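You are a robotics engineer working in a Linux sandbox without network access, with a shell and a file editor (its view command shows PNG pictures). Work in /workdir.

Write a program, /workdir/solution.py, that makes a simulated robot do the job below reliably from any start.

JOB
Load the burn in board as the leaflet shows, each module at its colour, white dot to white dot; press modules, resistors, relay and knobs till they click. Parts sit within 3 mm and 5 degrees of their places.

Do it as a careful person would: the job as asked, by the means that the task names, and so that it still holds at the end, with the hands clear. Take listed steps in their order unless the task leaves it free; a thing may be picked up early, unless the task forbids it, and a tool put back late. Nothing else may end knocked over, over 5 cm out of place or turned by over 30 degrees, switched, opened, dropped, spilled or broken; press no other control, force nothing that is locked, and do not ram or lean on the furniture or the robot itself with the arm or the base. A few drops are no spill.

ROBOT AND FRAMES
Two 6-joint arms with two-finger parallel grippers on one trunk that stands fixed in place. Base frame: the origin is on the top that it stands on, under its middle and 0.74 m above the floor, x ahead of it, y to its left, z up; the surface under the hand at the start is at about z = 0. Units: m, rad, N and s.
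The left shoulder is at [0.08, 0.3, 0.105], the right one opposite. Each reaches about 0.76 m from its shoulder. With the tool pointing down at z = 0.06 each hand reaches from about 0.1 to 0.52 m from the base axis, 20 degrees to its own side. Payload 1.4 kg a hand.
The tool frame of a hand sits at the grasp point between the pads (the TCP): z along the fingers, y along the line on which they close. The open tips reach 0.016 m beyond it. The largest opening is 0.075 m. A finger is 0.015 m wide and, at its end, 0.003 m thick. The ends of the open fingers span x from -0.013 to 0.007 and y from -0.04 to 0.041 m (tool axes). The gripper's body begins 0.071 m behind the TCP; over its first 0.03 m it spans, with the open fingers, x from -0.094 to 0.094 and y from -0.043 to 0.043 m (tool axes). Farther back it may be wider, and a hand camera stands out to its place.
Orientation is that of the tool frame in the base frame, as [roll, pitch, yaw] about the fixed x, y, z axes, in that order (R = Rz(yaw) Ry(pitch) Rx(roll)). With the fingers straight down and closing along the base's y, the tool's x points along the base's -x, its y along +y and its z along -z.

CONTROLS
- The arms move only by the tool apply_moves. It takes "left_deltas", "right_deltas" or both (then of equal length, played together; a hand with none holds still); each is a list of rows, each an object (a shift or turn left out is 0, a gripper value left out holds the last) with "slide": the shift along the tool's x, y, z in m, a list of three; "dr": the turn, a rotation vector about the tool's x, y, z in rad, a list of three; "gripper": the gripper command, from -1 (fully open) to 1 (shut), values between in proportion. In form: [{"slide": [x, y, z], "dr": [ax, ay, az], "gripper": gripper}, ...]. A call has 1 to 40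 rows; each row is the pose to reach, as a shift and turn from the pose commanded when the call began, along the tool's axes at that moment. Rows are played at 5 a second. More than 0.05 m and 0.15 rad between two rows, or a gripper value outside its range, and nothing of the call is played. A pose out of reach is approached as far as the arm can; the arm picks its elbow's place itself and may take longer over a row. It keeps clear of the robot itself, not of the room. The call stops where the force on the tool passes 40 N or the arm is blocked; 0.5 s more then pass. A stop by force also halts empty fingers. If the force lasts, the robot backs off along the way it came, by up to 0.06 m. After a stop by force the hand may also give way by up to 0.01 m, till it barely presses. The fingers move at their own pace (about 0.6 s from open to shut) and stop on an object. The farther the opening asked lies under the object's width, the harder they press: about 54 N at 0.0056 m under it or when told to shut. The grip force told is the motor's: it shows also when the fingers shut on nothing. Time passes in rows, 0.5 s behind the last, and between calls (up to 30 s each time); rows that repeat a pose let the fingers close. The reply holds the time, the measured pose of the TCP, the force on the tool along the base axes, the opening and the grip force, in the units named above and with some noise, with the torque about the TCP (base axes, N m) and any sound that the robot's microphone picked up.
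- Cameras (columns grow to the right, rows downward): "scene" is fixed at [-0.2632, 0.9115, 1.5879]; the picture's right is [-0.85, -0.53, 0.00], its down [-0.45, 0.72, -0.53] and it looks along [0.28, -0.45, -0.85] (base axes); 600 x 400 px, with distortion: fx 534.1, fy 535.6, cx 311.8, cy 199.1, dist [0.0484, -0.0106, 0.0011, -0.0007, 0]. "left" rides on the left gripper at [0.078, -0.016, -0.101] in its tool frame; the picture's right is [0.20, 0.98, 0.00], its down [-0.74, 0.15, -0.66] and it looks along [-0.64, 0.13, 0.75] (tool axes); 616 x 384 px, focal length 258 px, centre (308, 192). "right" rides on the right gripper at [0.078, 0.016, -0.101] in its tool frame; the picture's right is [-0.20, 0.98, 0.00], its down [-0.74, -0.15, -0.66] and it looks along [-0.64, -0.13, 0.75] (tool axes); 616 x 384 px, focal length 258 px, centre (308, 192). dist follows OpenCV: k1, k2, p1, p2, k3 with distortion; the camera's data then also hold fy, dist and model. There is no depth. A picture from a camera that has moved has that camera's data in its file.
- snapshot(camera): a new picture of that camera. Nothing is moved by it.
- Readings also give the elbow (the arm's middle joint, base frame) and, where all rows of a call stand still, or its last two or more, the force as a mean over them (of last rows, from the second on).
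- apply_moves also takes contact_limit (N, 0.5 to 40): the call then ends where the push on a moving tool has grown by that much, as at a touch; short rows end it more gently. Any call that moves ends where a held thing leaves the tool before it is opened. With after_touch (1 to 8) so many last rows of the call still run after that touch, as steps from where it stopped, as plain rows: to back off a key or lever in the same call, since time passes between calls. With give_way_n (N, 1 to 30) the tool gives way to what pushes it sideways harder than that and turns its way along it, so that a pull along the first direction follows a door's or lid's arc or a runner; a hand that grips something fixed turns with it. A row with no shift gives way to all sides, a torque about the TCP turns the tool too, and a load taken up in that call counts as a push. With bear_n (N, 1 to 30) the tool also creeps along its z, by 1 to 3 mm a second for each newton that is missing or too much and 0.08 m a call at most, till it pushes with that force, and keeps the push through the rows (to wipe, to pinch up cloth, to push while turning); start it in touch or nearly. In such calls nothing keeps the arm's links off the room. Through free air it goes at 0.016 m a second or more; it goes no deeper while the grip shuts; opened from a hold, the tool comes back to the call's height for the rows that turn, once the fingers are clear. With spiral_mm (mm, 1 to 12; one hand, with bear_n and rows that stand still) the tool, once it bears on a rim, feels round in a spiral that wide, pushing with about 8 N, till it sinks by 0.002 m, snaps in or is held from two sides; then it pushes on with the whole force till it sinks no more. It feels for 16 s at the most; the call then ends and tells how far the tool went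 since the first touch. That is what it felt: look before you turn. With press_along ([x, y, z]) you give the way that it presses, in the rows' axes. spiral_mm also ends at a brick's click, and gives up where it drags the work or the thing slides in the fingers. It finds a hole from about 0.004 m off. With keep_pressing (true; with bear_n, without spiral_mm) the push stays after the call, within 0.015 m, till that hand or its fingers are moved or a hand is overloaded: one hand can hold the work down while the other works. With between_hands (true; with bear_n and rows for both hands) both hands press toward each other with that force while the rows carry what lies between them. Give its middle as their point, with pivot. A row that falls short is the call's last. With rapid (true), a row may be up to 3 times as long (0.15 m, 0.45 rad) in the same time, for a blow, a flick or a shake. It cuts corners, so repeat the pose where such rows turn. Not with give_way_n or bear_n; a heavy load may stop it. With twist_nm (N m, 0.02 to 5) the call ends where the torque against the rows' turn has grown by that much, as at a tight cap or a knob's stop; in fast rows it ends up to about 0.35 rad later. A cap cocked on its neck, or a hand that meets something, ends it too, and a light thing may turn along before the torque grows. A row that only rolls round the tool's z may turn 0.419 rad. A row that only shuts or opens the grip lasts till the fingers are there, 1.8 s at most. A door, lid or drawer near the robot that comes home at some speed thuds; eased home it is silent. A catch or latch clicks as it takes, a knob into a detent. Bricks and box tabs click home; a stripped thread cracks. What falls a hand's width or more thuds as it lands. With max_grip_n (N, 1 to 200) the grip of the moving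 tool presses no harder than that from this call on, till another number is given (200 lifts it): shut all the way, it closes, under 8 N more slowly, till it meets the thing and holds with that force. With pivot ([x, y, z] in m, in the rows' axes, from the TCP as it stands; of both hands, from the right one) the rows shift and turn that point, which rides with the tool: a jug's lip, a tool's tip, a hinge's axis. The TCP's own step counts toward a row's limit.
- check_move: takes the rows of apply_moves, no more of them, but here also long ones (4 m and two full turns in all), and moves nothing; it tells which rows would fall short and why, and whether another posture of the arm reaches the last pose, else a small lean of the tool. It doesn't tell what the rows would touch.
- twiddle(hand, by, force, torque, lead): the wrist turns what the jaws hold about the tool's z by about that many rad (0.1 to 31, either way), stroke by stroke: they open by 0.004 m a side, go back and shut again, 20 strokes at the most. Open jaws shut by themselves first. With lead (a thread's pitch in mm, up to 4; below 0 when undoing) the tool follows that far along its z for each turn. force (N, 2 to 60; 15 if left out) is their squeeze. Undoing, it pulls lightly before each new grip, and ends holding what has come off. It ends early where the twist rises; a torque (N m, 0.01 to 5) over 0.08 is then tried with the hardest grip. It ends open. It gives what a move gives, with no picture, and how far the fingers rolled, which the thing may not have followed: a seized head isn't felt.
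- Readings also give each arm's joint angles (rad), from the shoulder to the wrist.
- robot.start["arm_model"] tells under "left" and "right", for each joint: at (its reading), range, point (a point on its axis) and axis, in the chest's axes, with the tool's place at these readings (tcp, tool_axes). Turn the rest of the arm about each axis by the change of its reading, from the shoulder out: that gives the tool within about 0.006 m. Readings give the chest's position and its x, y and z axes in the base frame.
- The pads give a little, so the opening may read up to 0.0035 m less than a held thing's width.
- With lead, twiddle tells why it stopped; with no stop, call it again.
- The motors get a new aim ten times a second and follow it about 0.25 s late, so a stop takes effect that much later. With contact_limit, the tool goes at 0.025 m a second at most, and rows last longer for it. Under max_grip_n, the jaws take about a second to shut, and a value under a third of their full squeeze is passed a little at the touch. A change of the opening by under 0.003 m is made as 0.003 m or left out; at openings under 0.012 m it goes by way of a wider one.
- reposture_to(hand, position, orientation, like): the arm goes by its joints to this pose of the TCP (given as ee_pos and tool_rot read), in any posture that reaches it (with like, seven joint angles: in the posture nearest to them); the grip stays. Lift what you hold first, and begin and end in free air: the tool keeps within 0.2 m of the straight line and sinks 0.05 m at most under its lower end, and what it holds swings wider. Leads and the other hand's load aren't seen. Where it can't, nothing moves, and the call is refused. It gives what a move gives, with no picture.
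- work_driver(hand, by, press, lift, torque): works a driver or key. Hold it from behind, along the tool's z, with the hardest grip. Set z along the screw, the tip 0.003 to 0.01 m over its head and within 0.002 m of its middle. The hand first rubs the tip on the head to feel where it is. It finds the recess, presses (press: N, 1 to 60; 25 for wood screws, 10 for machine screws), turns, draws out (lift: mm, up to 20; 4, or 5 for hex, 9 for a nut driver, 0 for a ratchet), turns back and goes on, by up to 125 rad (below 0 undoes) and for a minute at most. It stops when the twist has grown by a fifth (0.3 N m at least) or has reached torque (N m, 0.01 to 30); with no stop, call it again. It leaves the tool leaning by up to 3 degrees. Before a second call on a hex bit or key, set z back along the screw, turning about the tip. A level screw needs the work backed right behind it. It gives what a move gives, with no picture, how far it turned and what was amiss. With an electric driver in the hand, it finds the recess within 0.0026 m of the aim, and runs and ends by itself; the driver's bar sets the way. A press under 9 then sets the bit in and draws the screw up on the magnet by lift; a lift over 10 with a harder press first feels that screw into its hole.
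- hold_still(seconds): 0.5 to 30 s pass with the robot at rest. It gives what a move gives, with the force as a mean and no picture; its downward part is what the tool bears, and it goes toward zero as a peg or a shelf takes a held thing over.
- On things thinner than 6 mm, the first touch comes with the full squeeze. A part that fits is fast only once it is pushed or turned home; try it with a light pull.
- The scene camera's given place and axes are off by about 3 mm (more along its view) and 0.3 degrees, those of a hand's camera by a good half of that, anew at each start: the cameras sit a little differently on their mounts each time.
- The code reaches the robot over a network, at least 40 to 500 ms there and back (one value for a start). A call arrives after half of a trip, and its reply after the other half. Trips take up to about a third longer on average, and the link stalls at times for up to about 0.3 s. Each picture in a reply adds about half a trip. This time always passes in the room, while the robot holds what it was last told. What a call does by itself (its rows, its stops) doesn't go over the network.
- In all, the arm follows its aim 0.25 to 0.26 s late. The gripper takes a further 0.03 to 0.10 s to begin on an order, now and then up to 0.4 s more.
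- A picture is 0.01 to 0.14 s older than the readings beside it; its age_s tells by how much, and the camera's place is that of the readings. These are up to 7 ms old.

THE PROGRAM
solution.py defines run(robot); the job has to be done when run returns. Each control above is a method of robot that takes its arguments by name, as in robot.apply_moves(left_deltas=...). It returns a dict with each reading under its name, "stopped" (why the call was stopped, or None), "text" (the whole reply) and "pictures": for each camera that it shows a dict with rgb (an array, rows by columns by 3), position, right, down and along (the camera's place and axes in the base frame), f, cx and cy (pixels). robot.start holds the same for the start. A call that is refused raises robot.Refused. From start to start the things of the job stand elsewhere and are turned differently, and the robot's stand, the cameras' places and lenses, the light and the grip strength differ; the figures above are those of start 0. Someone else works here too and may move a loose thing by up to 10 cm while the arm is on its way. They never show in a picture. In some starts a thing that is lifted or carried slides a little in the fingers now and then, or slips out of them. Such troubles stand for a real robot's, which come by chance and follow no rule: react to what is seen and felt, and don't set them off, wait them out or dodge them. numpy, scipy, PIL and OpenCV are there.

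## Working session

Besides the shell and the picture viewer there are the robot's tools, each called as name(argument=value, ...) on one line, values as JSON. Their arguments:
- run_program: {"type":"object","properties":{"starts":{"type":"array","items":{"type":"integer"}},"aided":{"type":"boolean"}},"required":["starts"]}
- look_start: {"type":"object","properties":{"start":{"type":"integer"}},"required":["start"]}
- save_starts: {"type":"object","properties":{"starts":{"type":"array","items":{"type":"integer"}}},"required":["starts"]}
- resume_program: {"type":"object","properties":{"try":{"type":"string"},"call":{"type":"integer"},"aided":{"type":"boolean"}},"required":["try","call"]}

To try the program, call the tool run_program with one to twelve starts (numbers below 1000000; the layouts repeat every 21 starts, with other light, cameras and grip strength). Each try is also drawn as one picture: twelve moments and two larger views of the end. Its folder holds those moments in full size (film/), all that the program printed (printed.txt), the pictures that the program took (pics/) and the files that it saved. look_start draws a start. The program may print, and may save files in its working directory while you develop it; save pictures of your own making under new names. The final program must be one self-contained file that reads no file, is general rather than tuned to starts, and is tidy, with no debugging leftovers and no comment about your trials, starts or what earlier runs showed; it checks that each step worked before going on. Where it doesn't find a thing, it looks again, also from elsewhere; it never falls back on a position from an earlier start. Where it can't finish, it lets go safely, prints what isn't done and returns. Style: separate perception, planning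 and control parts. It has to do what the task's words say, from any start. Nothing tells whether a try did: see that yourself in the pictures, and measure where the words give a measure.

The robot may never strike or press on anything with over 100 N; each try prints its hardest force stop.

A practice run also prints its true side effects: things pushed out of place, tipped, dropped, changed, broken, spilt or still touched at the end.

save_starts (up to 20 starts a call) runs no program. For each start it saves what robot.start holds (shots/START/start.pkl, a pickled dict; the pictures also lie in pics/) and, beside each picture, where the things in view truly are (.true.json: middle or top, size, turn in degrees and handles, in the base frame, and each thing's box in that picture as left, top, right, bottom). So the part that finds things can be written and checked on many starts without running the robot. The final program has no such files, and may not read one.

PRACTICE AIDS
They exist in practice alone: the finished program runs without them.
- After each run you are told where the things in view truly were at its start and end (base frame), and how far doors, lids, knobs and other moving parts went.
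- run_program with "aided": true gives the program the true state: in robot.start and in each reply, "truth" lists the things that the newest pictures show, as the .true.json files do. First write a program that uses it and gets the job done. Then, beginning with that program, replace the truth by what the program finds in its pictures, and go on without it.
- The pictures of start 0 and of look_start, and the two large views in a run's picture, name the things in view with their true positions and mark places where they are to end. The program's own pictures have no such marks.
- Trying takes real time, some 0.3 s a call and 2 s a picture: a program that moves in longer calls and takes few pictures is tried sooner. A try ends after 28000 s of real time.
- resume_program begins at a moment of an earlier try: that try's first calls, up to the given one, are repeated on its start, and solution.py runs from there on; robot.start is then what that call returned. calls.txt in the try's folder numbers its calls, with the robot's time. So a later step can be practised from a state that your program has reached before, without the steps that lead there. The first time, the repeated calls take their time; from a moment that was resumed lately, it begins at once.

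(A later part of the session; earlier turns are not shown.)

View /workdir/tmp/a.png

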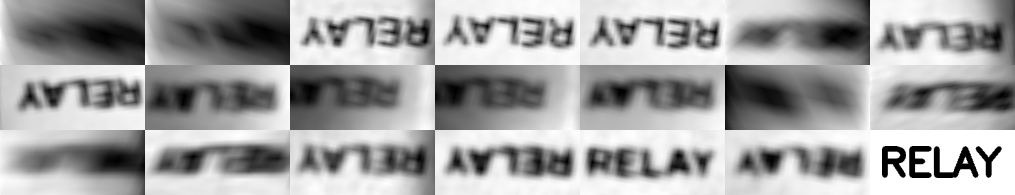

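```bash
cd /workdir; ls; wc -l src/*.py; cat mk.sh; cat src/p1_geometry.py src/p2_models.py
```

```text
mk.sh
pics
runs
shots
solution.py
src
start0
tmp
   105 src/dev.py
    62 src/devwrap.py
    35 src/exp1.py
    34 src/exp2.py
    27 src/exp3.py
    16 src/exp4.py
    64 src/exp5.py
    27 src/exp6.py
    80 src/explib.py
    22 src/fake.py
   213 src/p1_geometry.py
   238 src/p2_models.py
   173 src/p3_kinematics.py
   239 src/p4_vision.py
   116 src/p5_perceive.py
   302 src/p5b_parts.py
   172 src/p6_paths.py
   211 src/p7_grips.py
   159 src/p8_arm.py
   384 src/p9_job.py
  2679 total
#!/bin/bash
# mk.sh [extra main]  -> solution.py with development logging
cd /workdir; cat src/p[0-9]*.py $@ src/devwrap.py > solution.py; python -c "import ast;ast.parse(open('solution.py').read())"
"""Loads the burn in board as its leaflet shows.

The order is the leaflet's: resistors, relay, back row of modules, front row, heat sinks, knobs.
The file has four parts: geometry and models, perception, planning, control.
"""
import itertools
import re
from dataclasses import dataclass, field, replace
from functools import lru_cache

import cv2
import numpy as np
from scipy.optimize import least_squares
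from scipy.spatial import ConvexHull
from scipy.spatial.transform import Rotation

MM = 1e-3
DEG = np.pi / 180
HANDS = ("left", "right")
SIDE = {"left": 1, "right": -1}
UP = np.array([0.0, 0.0, 1.0])


# ======================================================================================
# Geometry: rigid poses as 4 x 4 matrices
# ======================================================================================

def pose(rotation=None, position=(0, 0, 0)):
    rotation = np.eye(3) if rotation is None else rotation
    T = np.tile(np.eye(4), np.broadcast_shapes(np.shape(rotation)[:-2], np.shape(position)[:-1]) + (1, 1))
    T[..., :3, :3], T[..., :3, 3] = rotation, position
    return T


def shift(x=0.0, y=0.0, z=0.0):
    return pose(None, (x, y, z))


def turn(axis, angle):
    """Poses turned about the x (0), y (1) or z (2) axis; the angle may be an array."""
    T = np.tile(np.eye(4), np.shape(angle) + (1, 1))
    i, j = (axis + 1) % 3, (axis + 2) % 3
    T[..., i, i] = T[..., j, j] = np.cos(angle)
    T[..., j, i] = np.sin(angle)
    T[..., i, j] = -T[..., j, i]
    return T


def planar(x, y, yaw, z=0.0):
    return shift(x, y, z) @ turn(2, yaw)


def inverse(T):
    back = T[..., :3, :3].swapaxes(-1, -2)
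    return pose(back, -(back @ T[..., :3, 3:])[..., 0])


def apply(T, points):
    """Moves points by a pose, or by each of a stack of poses."""
    return np.asarray(points) @ T[..., :3, :3].swapaxes(-1, -2) + (T[:3, 3] if T.ndim == 2 else T[..., None, :3, 3])


def from_vector(v):
    """Pose from a shift and a rotation vector."""
    v = np.array(v, float)
    return pose(Rotation.from_rotvec(v[..., 3:]).as_matrix(), v[..., :3])


def to_vector(T):
    return np.concatenate([T[..., :3, 3], Rotation.from_matrix(T[..., :3, :3]).as_rotvec()], axis=-1)


def between(A, B, share):
    """The pose that lies this share of the way from A to B."""
    return A @ from_vector(np.multiply.outer(share, to_vector(inverse(A) @ B)))


def gap(A, B):
    """Distance and angle between two poses."""
    cosine = ((A[..., :3, :3] * B[..., :3, :3]).sum((-1, -2)) - 1) / 2
    return np.linalg.norm(A[..., :3, 3] - B[..., :3, 3], axis=-1), np.arccos(np.clip(cosine, -1, 1))


def adjoint(T):
    """Turns a small move given in T's frame into the same move given in the outer frame."""
    R, (x, y, z) = T[:3, :3], T[:3, 3]
    return np.block([[R, np.array([[0, -z, y], [z, 0, -x], [-y, x, 0]]) @ R], [np.zeros((3, 3)), R]])


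def spread(*sigmas):
    """Information matrix of independent errors."""
    return np.diag(1 / np.square(sigmas))


def unit(v):
    v = np.asarray(v, float)
    return v / np.maximum(np.linalg.norm(v, axis=-1, keepdims=True), 1e-12)


def heading(v):
    return np.arctan2(v[..., 1], v[..., 0])


def levelled(T):
    """The same pose, tipped until its most upright axis is plumb."""
    k = np.argmax(np.abs(T[2, :3]))
    axis = T[:3, k] * np.sign(T[2, k])
    tip = unit(np.cross(axis, UP)) * np.arccos(np.clip(axis[2], -1, 1))
    return pose(Rotation.from_rotvec(tip).as_matrix() @ T[:3, :3], T[:3, 3])


class Shape:
    """A thing's convex solids, which hide and block, and its edges, which show in pictures.

    An edge sample holds a point, a tangent, the normals of the two faces that meet there, the way
    out of the marked area, the sign of the step in brightness that way (0 if unknown) and flags.
    """

    PLANES = 10

    def __init__(self, spacing=2 * MM):
        self.spacing = spacing
        self.hulls = []
        self.planes = np.zeros((0, self.PLANES, 4))
        self.edges = np.zeros((0, 18))
        self.patches = {}

    def solid(self, corners):
        corners = np.asarray(corners, float)
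        planes = np.unique(ConvexHull(corners).equations.round(6), axis=0)
        planes = planes[np.arange(self.PLANES) % len(planes)]
        self.hulls.append(corners)
        self.planes = np.concatenate([self.planes, planes[None]])

    def line(self, a, b, n1, n2=None, out=None, step=0, tag=0, smooth=False, count=None):
        a, b = np.asarray(a, float), np.asarray(b, float)
        n2 = n1 if n2 is None else n2
        out = unit(np.add(n1, n2)) if out is None else out
        count = count or max(1, int(np.linalg.norm(b - a) / self.spacing))
        points = a + np.outer((np.arange(count) + 0.5) / count, b - a)
        rest = np.r_[unit(b - a), n1, n2, out, step, tag, smooth]
        self.edges = np.vstack([self.edges, np.hstack([points, np.tile(rest, (count, 1))])])

    def block(self, outline, z0, z1):
        """An upright solid whose edges are not used."""
        self.solid([(x, y, z) for x, y in outline[::max(1, len(outline) // 8)] for z in (z0, z1)])

    def prism(self, outline, z0, z1, tag=0, foot=True, smooth=False, solid=True):
        """An upright prism with its edges, on a counter-clockwise outline."""
        if solid:
            self.block(outline, z0, z1)
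        following = np.roll(outline, -1, axis=0)
        normals = unit([(b[1] - a[1], a[0] - b[0], 0) for a, b in zip(outline, following)])
        for k, (a, b) in enumerate(zip(outline, following)):
            self.line((*a, z1), (*b, z1), normals[k], UP, tag=tag)
            if foot:
                self.line((*a, z0), (*b, z0), normals[k], -UP, tag=tag)
            self.line((*a, z0), (*a, z1), normals[k], normals[k - 1], tag=tag, smooth=smooth)

    def mark(self, outline, z, step, tag=0):
        """A flat mark that faces up; step is -1 if it is brighter than what lies around it."""
        outline = np.asarray(outline, float)
        for a, b in zip(outline, np.roll(outline, -1, axis=0)):
            self.line((*a, z), (*b, z), UP, out=unit((b[1] - a[1], a[0] - b[0], 0)), step=step, tag=tag)

    def paint(self, colour, points, normal, area):
        """Notes that these points of a face have a colour; a negative area says that they lack it."""
        points = np.asarray(points, float)
        rows = np.c_[points, np.broadcast_to(normal, points.shape), np.full(len(points), area)]
        self.patches[colour] = np.vstack([self.patches.get(colour, np.zeros((0, 7))), rows])

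    def paint_box(self, colour, low, high, faces="xyz", pitch=3.5 * MM, weight=1.0, spare=None):
        """Paints faces of a box, but not the points for which spare is true."""
        counts = np.maximum(np.round(np.subtract(high, low) / pitch), 1).astype(int)
        steps = np.subtract(high, low) / counts
        ticks = [a + (np.arange(n) + 0.5) * d for a, n, d in zip(low, counts, steps)]
        for axis, sign in itertools.product(range(3), (-1, 1)):
            if "xyz"[axis] in faces or "- +"[sign + 1] + "XYZ"[axis] in faces:
                grid = [[high[k] if sign > 0 else low[k]] if k == axis else ticks[k] for k in range(3)]
                points = np.array(list(itertools.product(*grid)))
                points = points if spare is None else points[~spare(points)]
                self.paint(colour, points, np.eye(3)[axis] * sign, weight * np.prod(np.delete(steps, axis)))


def circle(x, y, radius, count):
    angles = np.arange(count) * 2 * np.pi / count
    radius = radius * 2 / (1 + np.cos(np.pi / count))
    return np.c_[x + radius * np.cos(angles), y + radius * np.sin(angles)]


def rectangle(x, y, width, depth):
    return np.array([(-1, -1), (1, -1), (1, 1), (-1, 1)]) * (width / 2, depth / 2) + (x, y)


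def moved_planes(planes, T):
    normals = planes[..., :3] @ T[:3, :3].T
    return np.concatenate([normals, planes[..., 3:] - normals @ T[:3, 3:]], axis=-1)


def hidden(points, eye, planes, skin=0.3 * MM):
    """Which points a convex solid hides from the eye."""
    result = np.zeros(len(points), bool)
    for solid in planes:
        at_point = points @ solid[:, :3].T + solid[:, 3] + skin
        at_eye = solid[:, :3] @ eye + solid[:, 3] + skin
        near = np.flatnonzero(~(at_point[:, at_eye > 0] > 0).any(1))
        at_point = at_point[near]
        crossing = at_point / (at_point - at_eye + 1e-12)
        enter = np.where(at_point > 0, crossing, 0).max(1, initial=0)
        leave = np.where(at_eye > 0, crossing, 1).min(1, initial=1)
        result[near[enter < leave]] = True
    return result



# ======================================================================================
# Models of the things, in millimetres where they are given as plain numbers
# ======================================================================================

BOARD_TOP = 20 * MM
COLUMNS = np.array([-72, -24, 24, 72]) * MM
ROWS = np.array([16, -52]) * MM
RESISTOR_ROW, RELAY_COLUMN, POST_COLUMN = 72 * MM, 114 * MM, 108 * MM
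SOCKET_FLOOR, SOCKET_RIM, SOCKET_WALL = 4 * MM, 9 * MM, 3.4 * MM
POST_SHOULDER, PIN_TOP = 21 * MM, 37 * MM
MARK_OFFSET, DOT_OFFSET, PATCH_OFFSET = -28.4 * MM, -10.5 * MM, 6 * MM
FINGER_TIP = 15 * MM
WIDEST = 75 * MM
BENCH_BACK, BENCH_SIDE, MAT_TOP = 0.37, 0.51, 6 * MM
BENCH_COLOUR = np.array([80, 90, 102])


def mm(*values):
    return np.array(values, float) * MM


def board_shape():
    """The empty board: x runs along its rows, y from its front to its back, z is 0 on the green top."""
    board = Shape(6 * MM)
    sockets = [(x, y, *mm(26, 40), 9 * MM, 9, -0.2 * MM) for y in ROWS for x in COLUMNS]
    sockets += [(x, RESISTOR_ROW, *mm(28, 12), 10 * MM, 2, -0.9 * MM) for x in COLUMNS]
    sockets += [(RELAY_COLUMN, RESISTOR_ROW, *mm(22, 22), 7 * MM, 5, 0.4 * MM)]
    x, y = np.mgrid[-129:130:6, -87:92:6].reshape(2, -1) * MM
    face = np.c_[x, y, 0 * x] + np.random.default_rng(0).uniform(-2, 2, (len(x), 3)) * mm(1, 1, 0)
    black, marked = np.zeros(len(face), bool), np.zeros(len(face), bool)
    for x, y, width, depth, contact_x, contacts, contact_y in sockets:
        outer = np.array([width, depth]) + 2 * SOCKET_WALL
        board.prism(rectangle(x, y, *outer), 0, SOCKET_RIM, solid=False)
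        for side in (-1, 1):
            board.block(rectangle(x + side * (outer[0] - 3 * MM) / 2, y, 3 * MM, outer[1]), 0, SOCKET_RIM)
            board.block(rectangle(x, y + side * (outer[1] - 3 * MM) / 2, outer[0], 3 * MM), 0, SOCKET_RIM)
            for step in (np.arange(contacts) - (contacts - 1) / 2) * 4.2 * MM:
                board.mark(rectangle(x + side * contact_x, y + contact_y + step, *mm(4.35, 1.82)), SOCKET_FLOOR, -1)
        black |= (np.abs(face[:, :2] - (x, y)) < outer / 2).all(1)
    for x, y in itertools.product(COLUMNS, ROWS):
        board.mark(circle(x + DOT_OFFSET, y + MARK_OFFSET, 3.73 * MM, 12), 0, -1)
        board.mark(rectangle(x + PATCH_OFFSET, y + MARK_OFFSET, *mm(21.2, 10.6)), 0, -1)
        marked |= (np.abs(face[:, :2] - (x + MM, y + MARK_OFFSET)) < mm(15.5, 5)).all(1)
    for x, y in mm((-120, 80), (120, -80), (-120, -80)):
        board.mark(circle(x, y, 4.6 * MM, 12), 0, -1)
    for y in mm(90, -86.15):
        board.mark(rectangle(0, y, *mm(252, 2.3)), 0, -1)
    board.prism(rectangle(*mm(0, 1.85, 263.9, 183.8)), -MM, 0, foot=False)
    board.prism(rectangle(*mm(0, 1, 274.9, 188.9)), -BOARD_TOP, -2.9 * MM, foot=False)
    for x, y in itertools.product((-POST_COLUMN, POST_COLUMN), ROWS):
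        board.block(circle(x, y, 5.3 * MM, 8), 0, POST_SHOULDER)
        board.block(circle(x, y, 2.9 * MM, 8), POST_SHOULDER, PIN_TOP - 0.3 * MM)
    board.paint("green", face[~black & ~marked], UP, 36 * MM ** 2)
    board.paint("socket", face[black] + 5 * MM * UP, UP, 36 * MM ** 2)
    return board


@lru_cache(maxsize=None)
def hand_shape(opening_mm):
    """The gripper in its tool frame; its edges are the outline of the fingers as its camera sees them."""
    hand = Shape(2.5 * MM)
    sections = [(14.4, -6, 2.6), (-13, -29, 7.4), (-52, -68, 23.7), (-72, -94, 28)]
    for side in (-1, 1):
        def point(x, out, z):
            return mm(x, side * (opening_mm / 2 + out), z)

        for pair in zip(sections, sections[1:]):
            hand.solid([point(x, out, z) for z, back, thick in pair for x in (6.6, back) for out in (0, thick)])
        outer = [point(6.43, 2.57, 13.66), point(6.43, 7.37, -12.99), point(6.43, 23.66, -52)]
        inner = [point(6.43, 0, 14.31), point(-5.17, 0, 14.31), point(-20.23, 0.11, -3), point(-44.87, 1.9, -30)]
        for corners, outward in ((outer, side), (inner, -side)):
            for a, b in zip(corners, corners[1:]):
                hand.line(a, b, (1, 0, 0), out=(0, outward, 0), step=1)
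    hand.block(rectangle(*mm(-42.5, 0, 103, 86)), -0.12, -0.06)
    return hand


@dataclass(eq=False)
class Kind:
    """A kind of part. Its frame lies at its middle, with the axes of the board once it is in place."""
    name: str
    colour: str
    half: np.ndarray
    shape: Shape
    count: int
    same_use: np.ndarray
    same_look: np.ndarray
    lies: np.ndarray
    entry: float
    print_frame: np.ndarray = None
    print_half: np.ndarray = None


FACES_UP = np.array([np.eye(4), turn(0, -np.pi / 2), turn(1, np.pi / 2), turn(0, np.pi / 2), turn(1, -np.pi / 2), turn(0, np.pi)]).round()


def box_turns(half):
    """The turns that map a box with these half sizes onto itself, the identity first."""
    turns = pose(Rotation.create_group("O").as_matrix().round(), np.zeros(3))
    turns = turns[np.argsort(-np.trace(turns, axis1=1, axis2=2), kind="stable")]
    return turns[np.abs(np.abs(turns[:, :3, :3]) @ half - half).max(1) < 0.5 * MM]


def module_shape(colour):
    shape = Shape(2.5 * MM)
    body, lid, dot = rectangle(*mm(0, 0, 26, 40)), rectangle(*mm(0, 3.58, 16.5, 27.6)), mm(-8.08, -15.43)
    shape.block(body, *mm(-8.5, 3.5))
    shape.prism(body, *mm(-7.4, 3.4), solid=False)
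    shape.block(lid, *mm(3.5, 8.3))
    shape.mark(lid, 8.05 * MM, -1)
    shape.mark(circle(*dot, 3.57 * MM, 12), 4.25 * MM, -1)

    def covered(points):
        under_lid = (np.abs(points[:, :2] - mm(0, 3.6)) < mm(9.5, 15)).all(1)
        return (points[:, 2] > 3.4 * MM) & (under_lid | (np.linalg.norm(points[:, :2] - dot, axis=1) < 4 * MM))

    shape.paint_box(colour, mm(-13, -20, -8.5), mm(13, 20, 3.5), spare=covered)
    shape.paint_box("white", mm(-8.3, -10.2, 3.5), mm(8.3, 17.4, 8.3), "+Z")
    shape.paint("white", np.c_[circle(*dot, 2 * MM, 4), [4.25 * MM] * 4], UP, 20 * MM ** 2)
    return shape


def plain_shape(colour, half):
    shape = Shape(2.5 * MM)
    shape.prism(rectangle(0, 0, *2 * half[:2]), -half[2], half[2])
    shape.paint_box(colour, -half, half)
    return shape


def knob_shape(radius=8 * MM, half=9 * MM):
    shape = Shape(3 * MM)
    shape.block(circle(0, 0, radius, 8), -half, half)
    shape.prism(circle(0, 0, radius - 0.1 * MM, 24), 0.6 * MM - half, half - 0.6 * MM, smooth=True, solid=False)
    ring = np.c_[circle(0, 0, 1, 16), np.zeros(16)]
    for z in np.linspace(-0.8, 0.8, 5) * half:
        shape.paint("black", ring * radius + z * UP, ring, radius * half * np.pi / 20)
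    for side, share in itertools.product((-1, 1), (0.5, 0.87)):
        shape.paint("black", ring * radius * share + side * half * UP, side * UP, np.pi * radius ** 2 / 32)
    return shape


def sink_shape():
    shape = Shape(4 * MM)
    plate, top, fin, end, hole = mm(-5.7, 10.5, 79.7, 118, 3.56)
    shape.block(rectangle(0, 0, 2 * end, 30 * MM), -top, plate)
    for y in mm(-13.6, -4.53, 4.53, 13.6):
        shape.block(rectangle(0, y, 2 * fin, 2.82 * MM), plate, top)
        shape.mark(rectangle(0, y, 2 * fin, 2.82 * MM), top, -1)
        shape.paint_box("white", (-fin, y - 1.4 * MM, plate), (fin, y + 1.4 * MM, top), "+Z", 6 * MM)
    for side in (-1, 1):
        shape.mark(circle(side * POST_COLUMN, 0, hole, 16), plate, 1)
        shape.line((side * end, -15 * MM, plate), (side * end, 15 * MM, plate), UP, out=(side, 0, 0), step=-1, count=12)
        for y in mm(-15, 15):
            shape.line((side * fin, y, plate), (side * end, y, plate), UP, out=(0, np.sign(y), 0), step=-1)
        low, high = sorted([side * (fin + 4 * MM), side * end])
        shape.paint_box("white", (low, -15 * MM, -top), (high, 15 * MM, plate), "+Z", 4 * MM,
                        spare=lambda points: np.hypot(np.abs(points[:, 0]) - POST_COLUMN, points[:, 1]) < hole + MM)
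    return shape


def part_kinds():
    single, both_ways, round_about = (turn(2, np.arange(n) * 2 * np.pi / n) for n in (1, 2, 24))
    upright, on_back, on_side, on_face, on_other_side, on_head = FACES_UP
    resistor, relay, module = mm(14, 6, 14), mm(11, 11, 16), mm(13, 20, 8.5)
    depth = SOCKET_RIM - SOCKET_FLOOR
    kinds = [Kind("resistor", "white", resistor, plain_shape("white", resistor), 4, both_ways, box_turns(resistor),
                  np.array([upright, on_back]), depth, shift(*mm(0, -6, 4.2)) @ turn(0, np.pi / 2), mm(10.5, 2)),
             Kind("relay", "yellow", relay, plain_shape("yellow", relay), 1, both_ways, box_turns(relay),
                  np.array([upright, on_back]), depth, shift(z=16 * MM), mm(7.5, 2.2)),
             Kind("red module", "red", module, module_shape("red"), 4, single, single, FACES_UP, depth),
             Kind("blue module", "blue", module, module_shape("blue"), 4, single, single, FACES_UP, depth),
             Kind("heat sink", "white", mm(118, 15, 10.5), sink_shape(), 2, both_ways, both_ways, single,
                  PIN_TOP - POST_SHOULDER),
             Kind("knob", "black", mm(8, 8, 9), knob_shape(), 4, round_about, round_about, np.array([upright, on_back]),
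                  11 * MM)]
    return {kind.name: kind for kind in kinds}


def stand_shape():
    """The robot's own mast and bases."""
    shape = Shape()
    shape.block(circle(0.015, 0, 0.055, 8), 0, 0.09)
    shape.block(circle(0.01, 0, 0.035, 8), 0, 0.6)
    for side in (-1, 1):
        shape.block(circle(0.06, 0.3 * side, 0.045, 8), 0, 0.15)
        shape.block(rectangle(0.06, 0.3 * side, 0.08, 0.205), 0, 0.004)
    return shape


@lru_cache(maxsize=None)
def surroundings_shape(slack=0.0):
    """The wall and the neighbours' gear, from the middle of the bench; slack is how well that is known."""
    shape = Shape()
    shape.block(rectangle(BENCH_BACK + 0.2 - slack, 0, 0.4, 2), 0, 1.0)
    for side in (-1, 1):
        shape.block(rectangle(0, (BENCH_SIDE + 0.25 - slack) * side, 1.2, 0.5), 0, 0.085)
        shape.block(rectangle(0.3 - slack, (BENCH_SIDE + 0.26 - slack) * side, 0.5, 0.5), 0, 0.4)
    return shape


def unseen_shape(slack=0.0):
    """Where parts and the leaflet may stand as long as they have not been found."""
    shape = Shape()
    shape.block(rectangle(0, 0, 1.2, 1.6), 0, 0.06)
    shape.solid([(x - slack, y, z) for y in (-0.32 - slack, 0.32 + slack)
                 for x, z in ((0.16, 0), (0.25, 0.32), (0.5, 0.32), (0.5, 0))])
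    return shape


def leaflet_shape():
    """The leaflet on its stand; x runs back from the middle of its lower edge."""
    shape = Shape()
    shape.solid([(x, y, z) for y in mm(-210, 210) for x, z in mm((0, 0), (0, 5), (149, 263), (165, 263), (165, 0))])
    lean, y = np.array([0.5, 0, 0.866]), np.arange(-205, 206, 10)
    sheet = [(up, across, 1) for up in (4, 12) for across in y]
    sheet += [(up, side * across, sign) for up in (4, 12, 25) for side in (-1, 1)
              for across, sign in ((198, 4), (206, 4), (216, -4), (226, -4))]
    for up, across, weight in sheet:
        shape.paint("white", [mm(0, across, 5) + lean * up * MM], UP, weight)
    for x in (-6, -14):
        shape.paint("white", np.c_[x + 0 * y, y, 0 * y] * MM, UP, -1)
    return shape


def mat_shape():
    shape = Shape()
    shape.block(rectangle(*mm(0, 0, 252, 172)), 0, MAT_TOP)
    x, y = np.mgrid[-140:141:10, -100:101:10].reshape(2, -1)
    inside = (np.abs(x) < 125) & (np.abs(y) < 85)
    for part, weight in ((inside, 1), (~inside, -1)):
        shape.paint("pink", np.c_[x * MM, y * MM, MAT_TOP + 0 * x][part], UP, weight)
    return shape


BOARD, LEAFLET, MAT, STAND = board_shape(), leaflet_shape(), mat_shape(), stand_shape()
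KINDS = part_kinds()
```

```bash
cd /workdir; cat src/p9_job.py
```

```text
# ======================================================================================
# Control: the job
# ======================================================================================

PARK = {hand: np.array([0.35 * SIDE[hand], -0.65, 2.15, 1.35, 0, 0]) for hand in HANDS}
OTHER = dict(zip(HANDS, HANDS[::-1]))
SEEK = np.vstack([[(0, 0)] * 2, circle(0, 0, 1, 6)[[0, 3, 1, 4, 2, 5]], circle(0, 0, 1.8, 6)[:, ::-1]])
SEARCH_ORDER = ("heat sink", "red module", "blue module", "relay", "resistor", "knob")


class Rover:
    """Moves the arms about the bench, one at a time, and looks round with them."""

    def __init__(self, robot):
        self.arms = {hand: Arm(robot, hand) for hand in HANDS}
        self.scene = Scene(self.arms)
        self.lookouts = {hand: Lookouts(hand, HandView(robot.start["pictures"][hand], arm, arm.angles))
                         for hand, arm in self.arms.items()}
        self.seats = []

    def terrains(self, without=None):
        """The bench alone, and for each hand the bench with the other arm parked."""
        ground = Terrain()
        for shape, T in self.scene.things(without):
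            ground.add(shape, T)
        if not self.scene.surveyed:
            ground.add(unseen_shape(self.scene.slack), self.scene.bench)
        return {None: ground, **{hand: Terrain(ground).add(arm_shape(other, PARK[other]), np.eye(4)) for hand, other in OTHER.items()}}

    def travel(self, arm, goal, terrain, opening=None, load=()):
        outfit = Outfit(arm.calibration, max(arm.opening, opening or 0), np.reshape(load, (-1, 3)))
        path = plan_route(terrain, outfit, arm.angles, goal)
        if path is None:
            raise Trouble(f"no clear way for the {arm.hand} arm")
        arm.follow(path, 0.8 if len(load) else 1.0, opening, rest=2)

    def park(self, hand):
        arm = self.arms[hand]
        if effort(arm.angles - PARK[hand]) > 0.1:
            self.travel(arm, PARK[hand], self.terrains()[hand])

    def use(self, hand):
        self.park(OTHER[hand])
        return self.arms[hand]

    def look(self, arm):
        view = arm.snapshot()
        view.others = {OTHER[arm.hand]: self.arms[OTHER[arm.hand]].angles}
        return view

    def look_from(self, arm, worth):
        """Takes a picture from the lookout that is worth the most and can be reached; gives its number too."""
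        angles, terrain = self.lookouts[arm.hand].angles, self.terrains()[arm.hand]
        worth = np.where(Outfit(arm.calibration).clears(terrain, angles, FREE), worth, 0)
        order = np.argsort(0.04 * effort(angles - arm.angles) - worth / max(worth.max(), 1e-9))
        for k in order[worth[order] > 0][:12]:
            path = plan_route(terrain, Outfit(arm.calibration), arm.angles, angles[k])
            if path is not None:
                self.use(arm.hand).follow(path, opening=WIDEST, rest=2)
                return self.look(arm), k
        return None, None

    def study_board(self, arm, wanted=4):
        """Looks at the board from several sides, which also tells how the arm and its camera truly stand."""
        scene, lookouts = self.scene, self.lookouts[arm.hand]
        views, fits, fresh = [], [], np.ones(len(lookouts.angles))
        for _ in range(wanted + 6):
            points = apply(planar(0.33, 0, -np.pi / 2) if scene.board is None else scene.board, BOARD.patches["green"][::12, :3])
            view, k = self.look_from(arm, np.minimum(lookouts.detail(arm.calibration, points), 1.0).sum(1) * fresh)
            if view is None:
                break
            fresh *= 1 - np.exp(-np.square((lookouts.angles - lookouts.angles[k]) * (1, 1, 1, 1, 1.5, 0.7)).sum(1))
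            views.append(view)
            arm.gain, arm.mount = colour_balance(views), fit_mount(views)
            for seen in views:
                seen.renew()
            fit = None if scene.board is None else search_board(view, inverse(view.camera) @ scene.board, 4 if len(fits) < 2 else 2)
            if fit is None or not board_is_sure(fit, 300):
                fit = find_board(view)
            if fit is not None:
                fits.append((view, fit))
                scene.board = calibrate({hand: self.arms[hand].calibration for hand in HANDS},
                                        [sighting(*pair) for pair in scene.board_views + fits],
                                        view.camera @ fit.pose if scene.board is None else scene.board)
                scene.bench, scene.slack = shift(*scene.board[:2, 3]), 0.0
            if len(fits) == wanted:
                break
        if len(fits) < 2:
            raise Trouble(f"the {arm.hand} camera does not find the board")
        scene.board_views += fits
        return views

    def sweep(self, arm, points, weights, views, most):
        """Adds pictures until these points of the bench show about as well as this arm can show them."""
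        detail = np.minimum(self.lookouts[arm.hand].detail(arm.calibration, points), 0.8)
        for _ in range(most):
            top = TopView(self.scene, views)
            seen = np.max([top.detail(view, points) for view in views] + [np.zeros(len(points))], axis=0)
            worth = np.maximum(detail - seen, 0) ** 2 @ weights
            view, k = self.look_from(arm, worth * (worth > 0.004 * weights.sum()))
            if view is None:
                break
            views.append(view)
            detail[np.square(self.lookouts[arm.hand].angles - view.angles).sum(1) < 0.1] = 0

    def bench_points(self):
        points = bench_grid(0.025).reshape(-1, 3)
        x, y, _ = (points - self.scene.bench[:3, 3]).T
        return points[(np.abs(y) < 0.48) & (points[:, 0] > 0.04) & (x < 0.35) & ((x < 0.22) | (np.abs(y) > 0.15))]

    def survey(self):
        """Finds the board, its seats, the leaflet, the mat and the parts."""
        scene, views = self.scene, []
        for arm in self.arms.values():
            arm.take_command()
            arm.follow(joint_line(arm.angles, PARK[arm.hand]))
        for arm in self.arms.values():
            views += self.study_board(arm)
            points = self.bench_points()
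            self.sweep(arm, points, np.where(points[:, 1] * SIDE[arm.hand] > -0.05, 1, 0.05), views, 7)
        for view in views:
            view.place()
        top = TopView(scene, views)
        scene.leaflet = top.best_match(LEAFLET, np.arange(-12, 13) * DEG, 0.3)
        scene.mat = top.best_match(MAT, np.arange(-90, 90, 2) * DEG, 0.3)
        if scene.leaflet is None:
            raise Trouble("the leaflet's stand is not found")
        self.seats = board_seats(scene.board_views)
        self.collect(views)
        scene.surveyed = True

    def collect(self, views):
        """Adds the missing parts that these pictures show."""
        scene, top = self.scene, TopView(self.scene, views)
        for kind in map(KINDS.get, SEARCH_ORDER):
            missing = kind.count - sum(part.kind is kind for part in scene.parts)
            for part in find_parts(scene, top, kind)[:missing] if missing else []:
                if part.merit > 0.95:
                    part.pose = laid_down(scene, kind, part.pose)
                    scene.parts.append(part)
                    if kind.print_frame is not None:
                        for view in top.best_views(part.pose[:3, 3] + mm((0, 0, 20), (15, 0, 5), (-15, 0, 5)), 5):
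                            refit_loose(scene, view, part)

    def search(self, kind, near=None):
        """Looks for a missing part: round where it was last, then all over the bench."""
        known, points, views = sum(part.kind is kind for part in self.scene.parts), self.bench_points(), []
        areas = [np.ones(len(points))] * 2
        if near is not None:
            areas.insert(0, 1.0 * (np.linalg.norm(points - near, axis=1) < 0.14))
        for weights in areas:
            for hand in sorted(HANDS, key=lambda hand: -SIDE[hand] * (weights @ points[:, 1])):
                self.sweep(self.arms[hand], points, weights * np.where(points[:, 1] * SIDE[hand] > -0.1, 1, 0.1), views,
                           2 if weights.min() == 0 else 6)
                if views:
                    self.collect(views)
                if sum(part.kind is kind for part in self.scene.parts) > known:
                    return
        raise Trouble(f"no further {kind.name} is found")

    def read_print(self, part):
        """Looks at the faces of a part on which its print may be, until it has been seen."""
        for _ in range(4):
            votes = part.votes + np.zeros(len(part.kind.same_look))
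            faces = part.pose @ part.kind.same_look[votes > votes.max() - 0.1] @ part.kind.print_frame
            faces = faces[faces[:, 2, 2] > -0.5]
            if votes.max() > 0.5 or not len(faces):
                return
            worths = {hand: np.max([np.minimum(self.lookouts[hand].detail(arm.calibration, face[None, :3, 3], face[:3, 2])[:, 0], 1)
                                    for face in faces], axis=0) for hand, arm in self.arms.items()}
            hand = max(HANDS, key=lambda hand: np.sort(worths[hand])[-10])
            view, _ = self.look_from(self.arms[hand], worths[hand])
            if view is None or merit(refit_loose(self.scene, view, part)) < SURE:
                return


class Job(Rover):
    """Brings the parts to their seats."""

    def __init__(self, robot):
        super().__init__(robot)
        self.in_work = self.holding = self.lost_near = None

    def choose(self, seat):
        """The loose parts that fit a seat, the handiest first."""
        parts = sorted((part for part in self.scene.parts if part.kind is seat.kind and not part.seated), key=lambda part: -part.pose[1, 3])
        peers = sorted((peer for peer in self.seats if peer.kind is seat.kind and peer.part is None), key=lambda peer: peer.pose[0, 3])
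        rank = peers.index(seat)
        return sorted(parts, key=lambda part, order=tuple(parts): (part is not self.in_work, abs(order.index(part) - rank)))

    def plan(self, part, seat):
        goals = part.goals(self.scene.board @ seat.pose)
        return TransferPlanner(self.arms, self.terrains(part), part.kind, part.pose, goals).first_transfer()

    def advance(self, seat):
        """Brings a part one transfer nearer to a seat."""
        if not self.choose(seat):
            self.search(seat.kind, self.lost_near)
        for part in self.choose(seat):
            if part.kind.print_frame is not None and part is not self.in_work:
                self.read_print(part)
            transfer = self.plan(part, seat)
            if transfer is not None:
                break
        else:
            raise Trouble(f"no {seat.kind.name} can be reached")
        self.in_work = part
        arm, transfer = self.pick(part, seat, transfer)
        if transfer.final:
            self.insert(arm, part, seat, transfer)
        else:
            self.set_down(arm, part, transfer)

    def relocate(self, view, part):
        """Finds a part anew in a picture; gives its pose as this arm sees it."""
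        for doubt in (3 * MM, 7 * MM):
            fit = refit_loose(self.scene, view, part, doubt)
            if merit(fit) > SURE:
                seen = view.camera @ fit.pose
                part.pose = laid_down(self.scene, part.kind, seen)
                return seen
        known = sum(other.kind is part.kind for other in self.scene.parts)
        self.scene.parts.remove(part)
        self.collect([view])
        if sum(other.kind is part.kind for other in self.scene.parts) < known:
            self.search(part.kind, part.pose[:3, 3])
        raise Trouble(f"the {part.kind.name} is not where it was")

    def pick(self, part, seat, transfer):
        """Looks at a part from just above it, takes it and lifts it."""
        for _ in range(5):
            arm = self.use(transfer.hand)
            hover = shift(z=HOVER) @ part.pose @ transfer.grip
            self.travel(arm, arm.calibration.angles(hover), self.terrains()[arm.hand], transfer.opening)
            reading = np.argmax(part.votes)
            seen = self.relocate(self.look(arm), part)
            distance, angle = gap(part.pose, transfer.source)
            if distance > 4 * MM or angle > 0.06 or np.argmax(part.votes) != reading:
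                transfer = self.plan(part, seat)
                if transfer is None:
                    raise Trouble(f"the {part.kind.name} cannot be reached")
            distance, angle = gap(arm.tool, shift(z=HOVER) @ seen @ transfer.grip)
            if transfer.hand == arm.hand and distance < 12 * MM and angle < 0.2:
                break
        else:
            raise Trouble(f"the hand does not get over the {part.kind.name}")
        goal, tips = seen @ transfer.grip, mm((0, -15, 14), (0, 15, 14))
        top = part.pose[2, 3] + np.abs(part.pose[2, :3]) @ part.kind.half
        above = shift(z=np.clip(top + 5 * MM - apply(goal, tips)[:, 2].min(), 0, HOVER)) @ goal
        arm.glide(above, opening=transfer.opening)
        arm.settle(above, tips, 1.5 * MM, 3)
        arm.glide(goal, 0.15)
        arm.settle(goal, tips, 1.0 * MM, 3, upward=1.3)
        arm.set_fingers(0.0)
        if not -4.5 * MM < arm.opening - transfer.width < 2 * MM:
            arm.set_fingers(transfer.opening)
            arm.glide(shift(z=HOVER) @ goal)
            raise Trouble(f"the fingers did not close on the {part.kind.name}")
        self.holding = arm, part, transfer
        arm.glide(shift(z=HOVER) @ goal, 0.3)
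        return arm, transfer

    def carry(self, arm, part, held, place, height):
        """Carries the held part to this height above a place."""
        goal = arm.calibration.angles(shift(z=height) @ place @ inverse(held))
        self.travel(arm, goal, self.terrains(part)[arm.hand], load=apply(held, part_points(part.kind)))

    def see_held(self, view, part, held):
        fit = fit_held(view, part.kind, held)
        if merit(fit) < SURE - 0.15:
            raise Trouble(f"the {part.kind.name} does not show in the fingers")
        return fit

    def set_down(self, arm, part, transfer):
        """Leaves the held part at a free spot."""
        held = inverse(transfer.grip)
        self.carry(arm, part, held, transfer.target, 20 * MM)
        view = self.look(arm)
        held = view.mount @ self.see_held(view, part, held).pose
        goal = transfer.target @ transfer.grip
        points = part_points(part.kind)
        goal = shift(z=apply(transfer.target, points)[:, 2].min() - apply(goal @ held, points)[:, 2].min()) @ goal
        arm.glide(shift(z=-0.5 * MM) @ goal, 0.15)
        arm.set_fingers(min(transfer.width + 12 * MM, WIDEST))
        part.pose, self.holding = laid_down(self.scene, part.kind, levelled(arm.tool @ held)), None
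        arm.glide(shift(z=HOVER) @ goal, 0.3)

    def sight(self, arm, part, held):
        """The held part's pose in the tool's frame and the board's pose, as one picture shows them."""
        view = self.look(arm)
        fit = self.see_held(view, part, held)
        board = fit_loaded_board(self.scene, view, (part.kind.shape, fit.pose))
        if not board_is_sure(board):
            raise Trouble("the board does not show")
        return view.mount @ fit.pose, view.camera @ board.pose

    def insert(self, arm, part, seat, transfer):
        """Steers the held part into its seat by sight, presses it home and lets go."""
        kind, clicks = part.kind, arm.clicks
        held, in_board = inverse(transfer.grip), inverse(self.scene.board) @ transfer.target
        self.carry(arm, part, held, transfer.target, kind.entry + 14 * MM)
        corners = apply(inverse(in_board) @ seat.pose, np.c_[rectangle(0, 0, *2 * kind.half[:2]), [-kind.half[2]] * 4])
        for aside in SEEK * (0.9 * MM if kind.name == "knob" else 1.2 * MM):
            for _ in range(4):
                held, board = self.sight(arm, part, held)
                place = board @ shift(*aside) @ in_board
                goal = place @ inverse(held)
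                gate = shift(z=kind.entry + 2.5 * MM) @ goal
                far = np.linalg.norm(apply(arm.tool @ held, corners) - apply(gate @ held, corners), axis=1).max()
                if far > 2 * MM:
                    arm.glide(gate, 0.2)
                arm.settle(gate, apply(held, corners), 0.6 * MM)
                if far < 4 * MM:
                    break
            def miss():
                return apply(inverse(board), apply(arm.tool @ held, corners)).mean(0) - apply(in_board, corners).mean(0)
            print("   g", miss() / MM, end="")
            arm.glide(shift(z=max(kind.entry - 8 * MM, 0)) @ goal, 0.08)
            print(" d", miss() / MM, end="")
            if kind.entry > 8 * MM:
                arm.glide(goal, 0.08)
            rest = arm.command
            arm.ease_to(rest + arm.strain(place[:3, 3], 5), 2)
            print(" b", miss() / MM, end="")
            if kind.name in ("knob", "heat sink"):
                h, b = self.sight(arm, part, held)
                print(" pic", (apply(inverse(b) @ arm.tool @ h, corners) - apply(in_board, corners))[[0, 2]].ravel() / MM, end="")
            if miss()[2] < 0.5 * kind.entry or arm.clicks > clicks:
                break
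            print()
            arm.ease_to(rest, 2)
            arm.glide(gate, 0.15)
        else:
            raise Trouble(f"the {kind.name} does not go in")
        for force in (12, 18, 24, 30) if kind.name != "heat sink" else ():
            if arm.clicks == clicks:
                arm.ease_to(rest + arm.strain(place[:3, 3], force), 2)
                print(" F%d" % force, end="")
        arm.ease_to(rest)
        arm.set_fingers(transfer.width + 2 * RELEASE_GAP)
        part.pose, part.seated, seat.part, self.holding = transfer.target, True, part, None
        arm.glide(shift(z=HOVER) @ goal, 0.3)
        view = self.look(arm)
        board = fit_loaded_board(self.scene, view)
        fit = fit_seated(self.scene, view, part, board.pose)
        print(" clicks", arm.clicks - clicks, "seen %.2f" % merit(fit), (inverse(board.pose) @ fit.pose - in_board)[:3, 3] / MM)

    def recover(self):
        """Gets the hands free and clear again after a step has gone wrong."""
        if self.holding:
            arm, part, transfer = self.holding
            if arm.opening < transfer.width - 7 * MM:
                self.scene.parts.remove(part)
                self.holding, self.lost_near = None, arm.tool[:3, 3] * (1, 1, 0)
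        for arm in self.arms.values():
            if arm.astray:
                if arm.tool[2, 3] < 0.07:
                    arm.glide(shift(z=15 * MM) @ arm.tool)
                arm.take_command()
        if self.holding:
            arm, part, transfer = self.holding
            self.set_down(arm, part, replace(transfer, target=transfer.source))

    def load(self):
        self.survey()
        print(len(self.scene.parts), "parts")
        for seat in self.seats:
            troubles = 0
            print(seat.name, end="")
            while seat.part is None and troubles < 4:
                try:
                    self.recover()
                    self.advance(seat)
                except Trouble as trouble:
                    print("  ", trouble)
                    troubles += 1
        for hand in HANDS:
            self.park(hand)


def run(robot):
    Job(robot).load()
```

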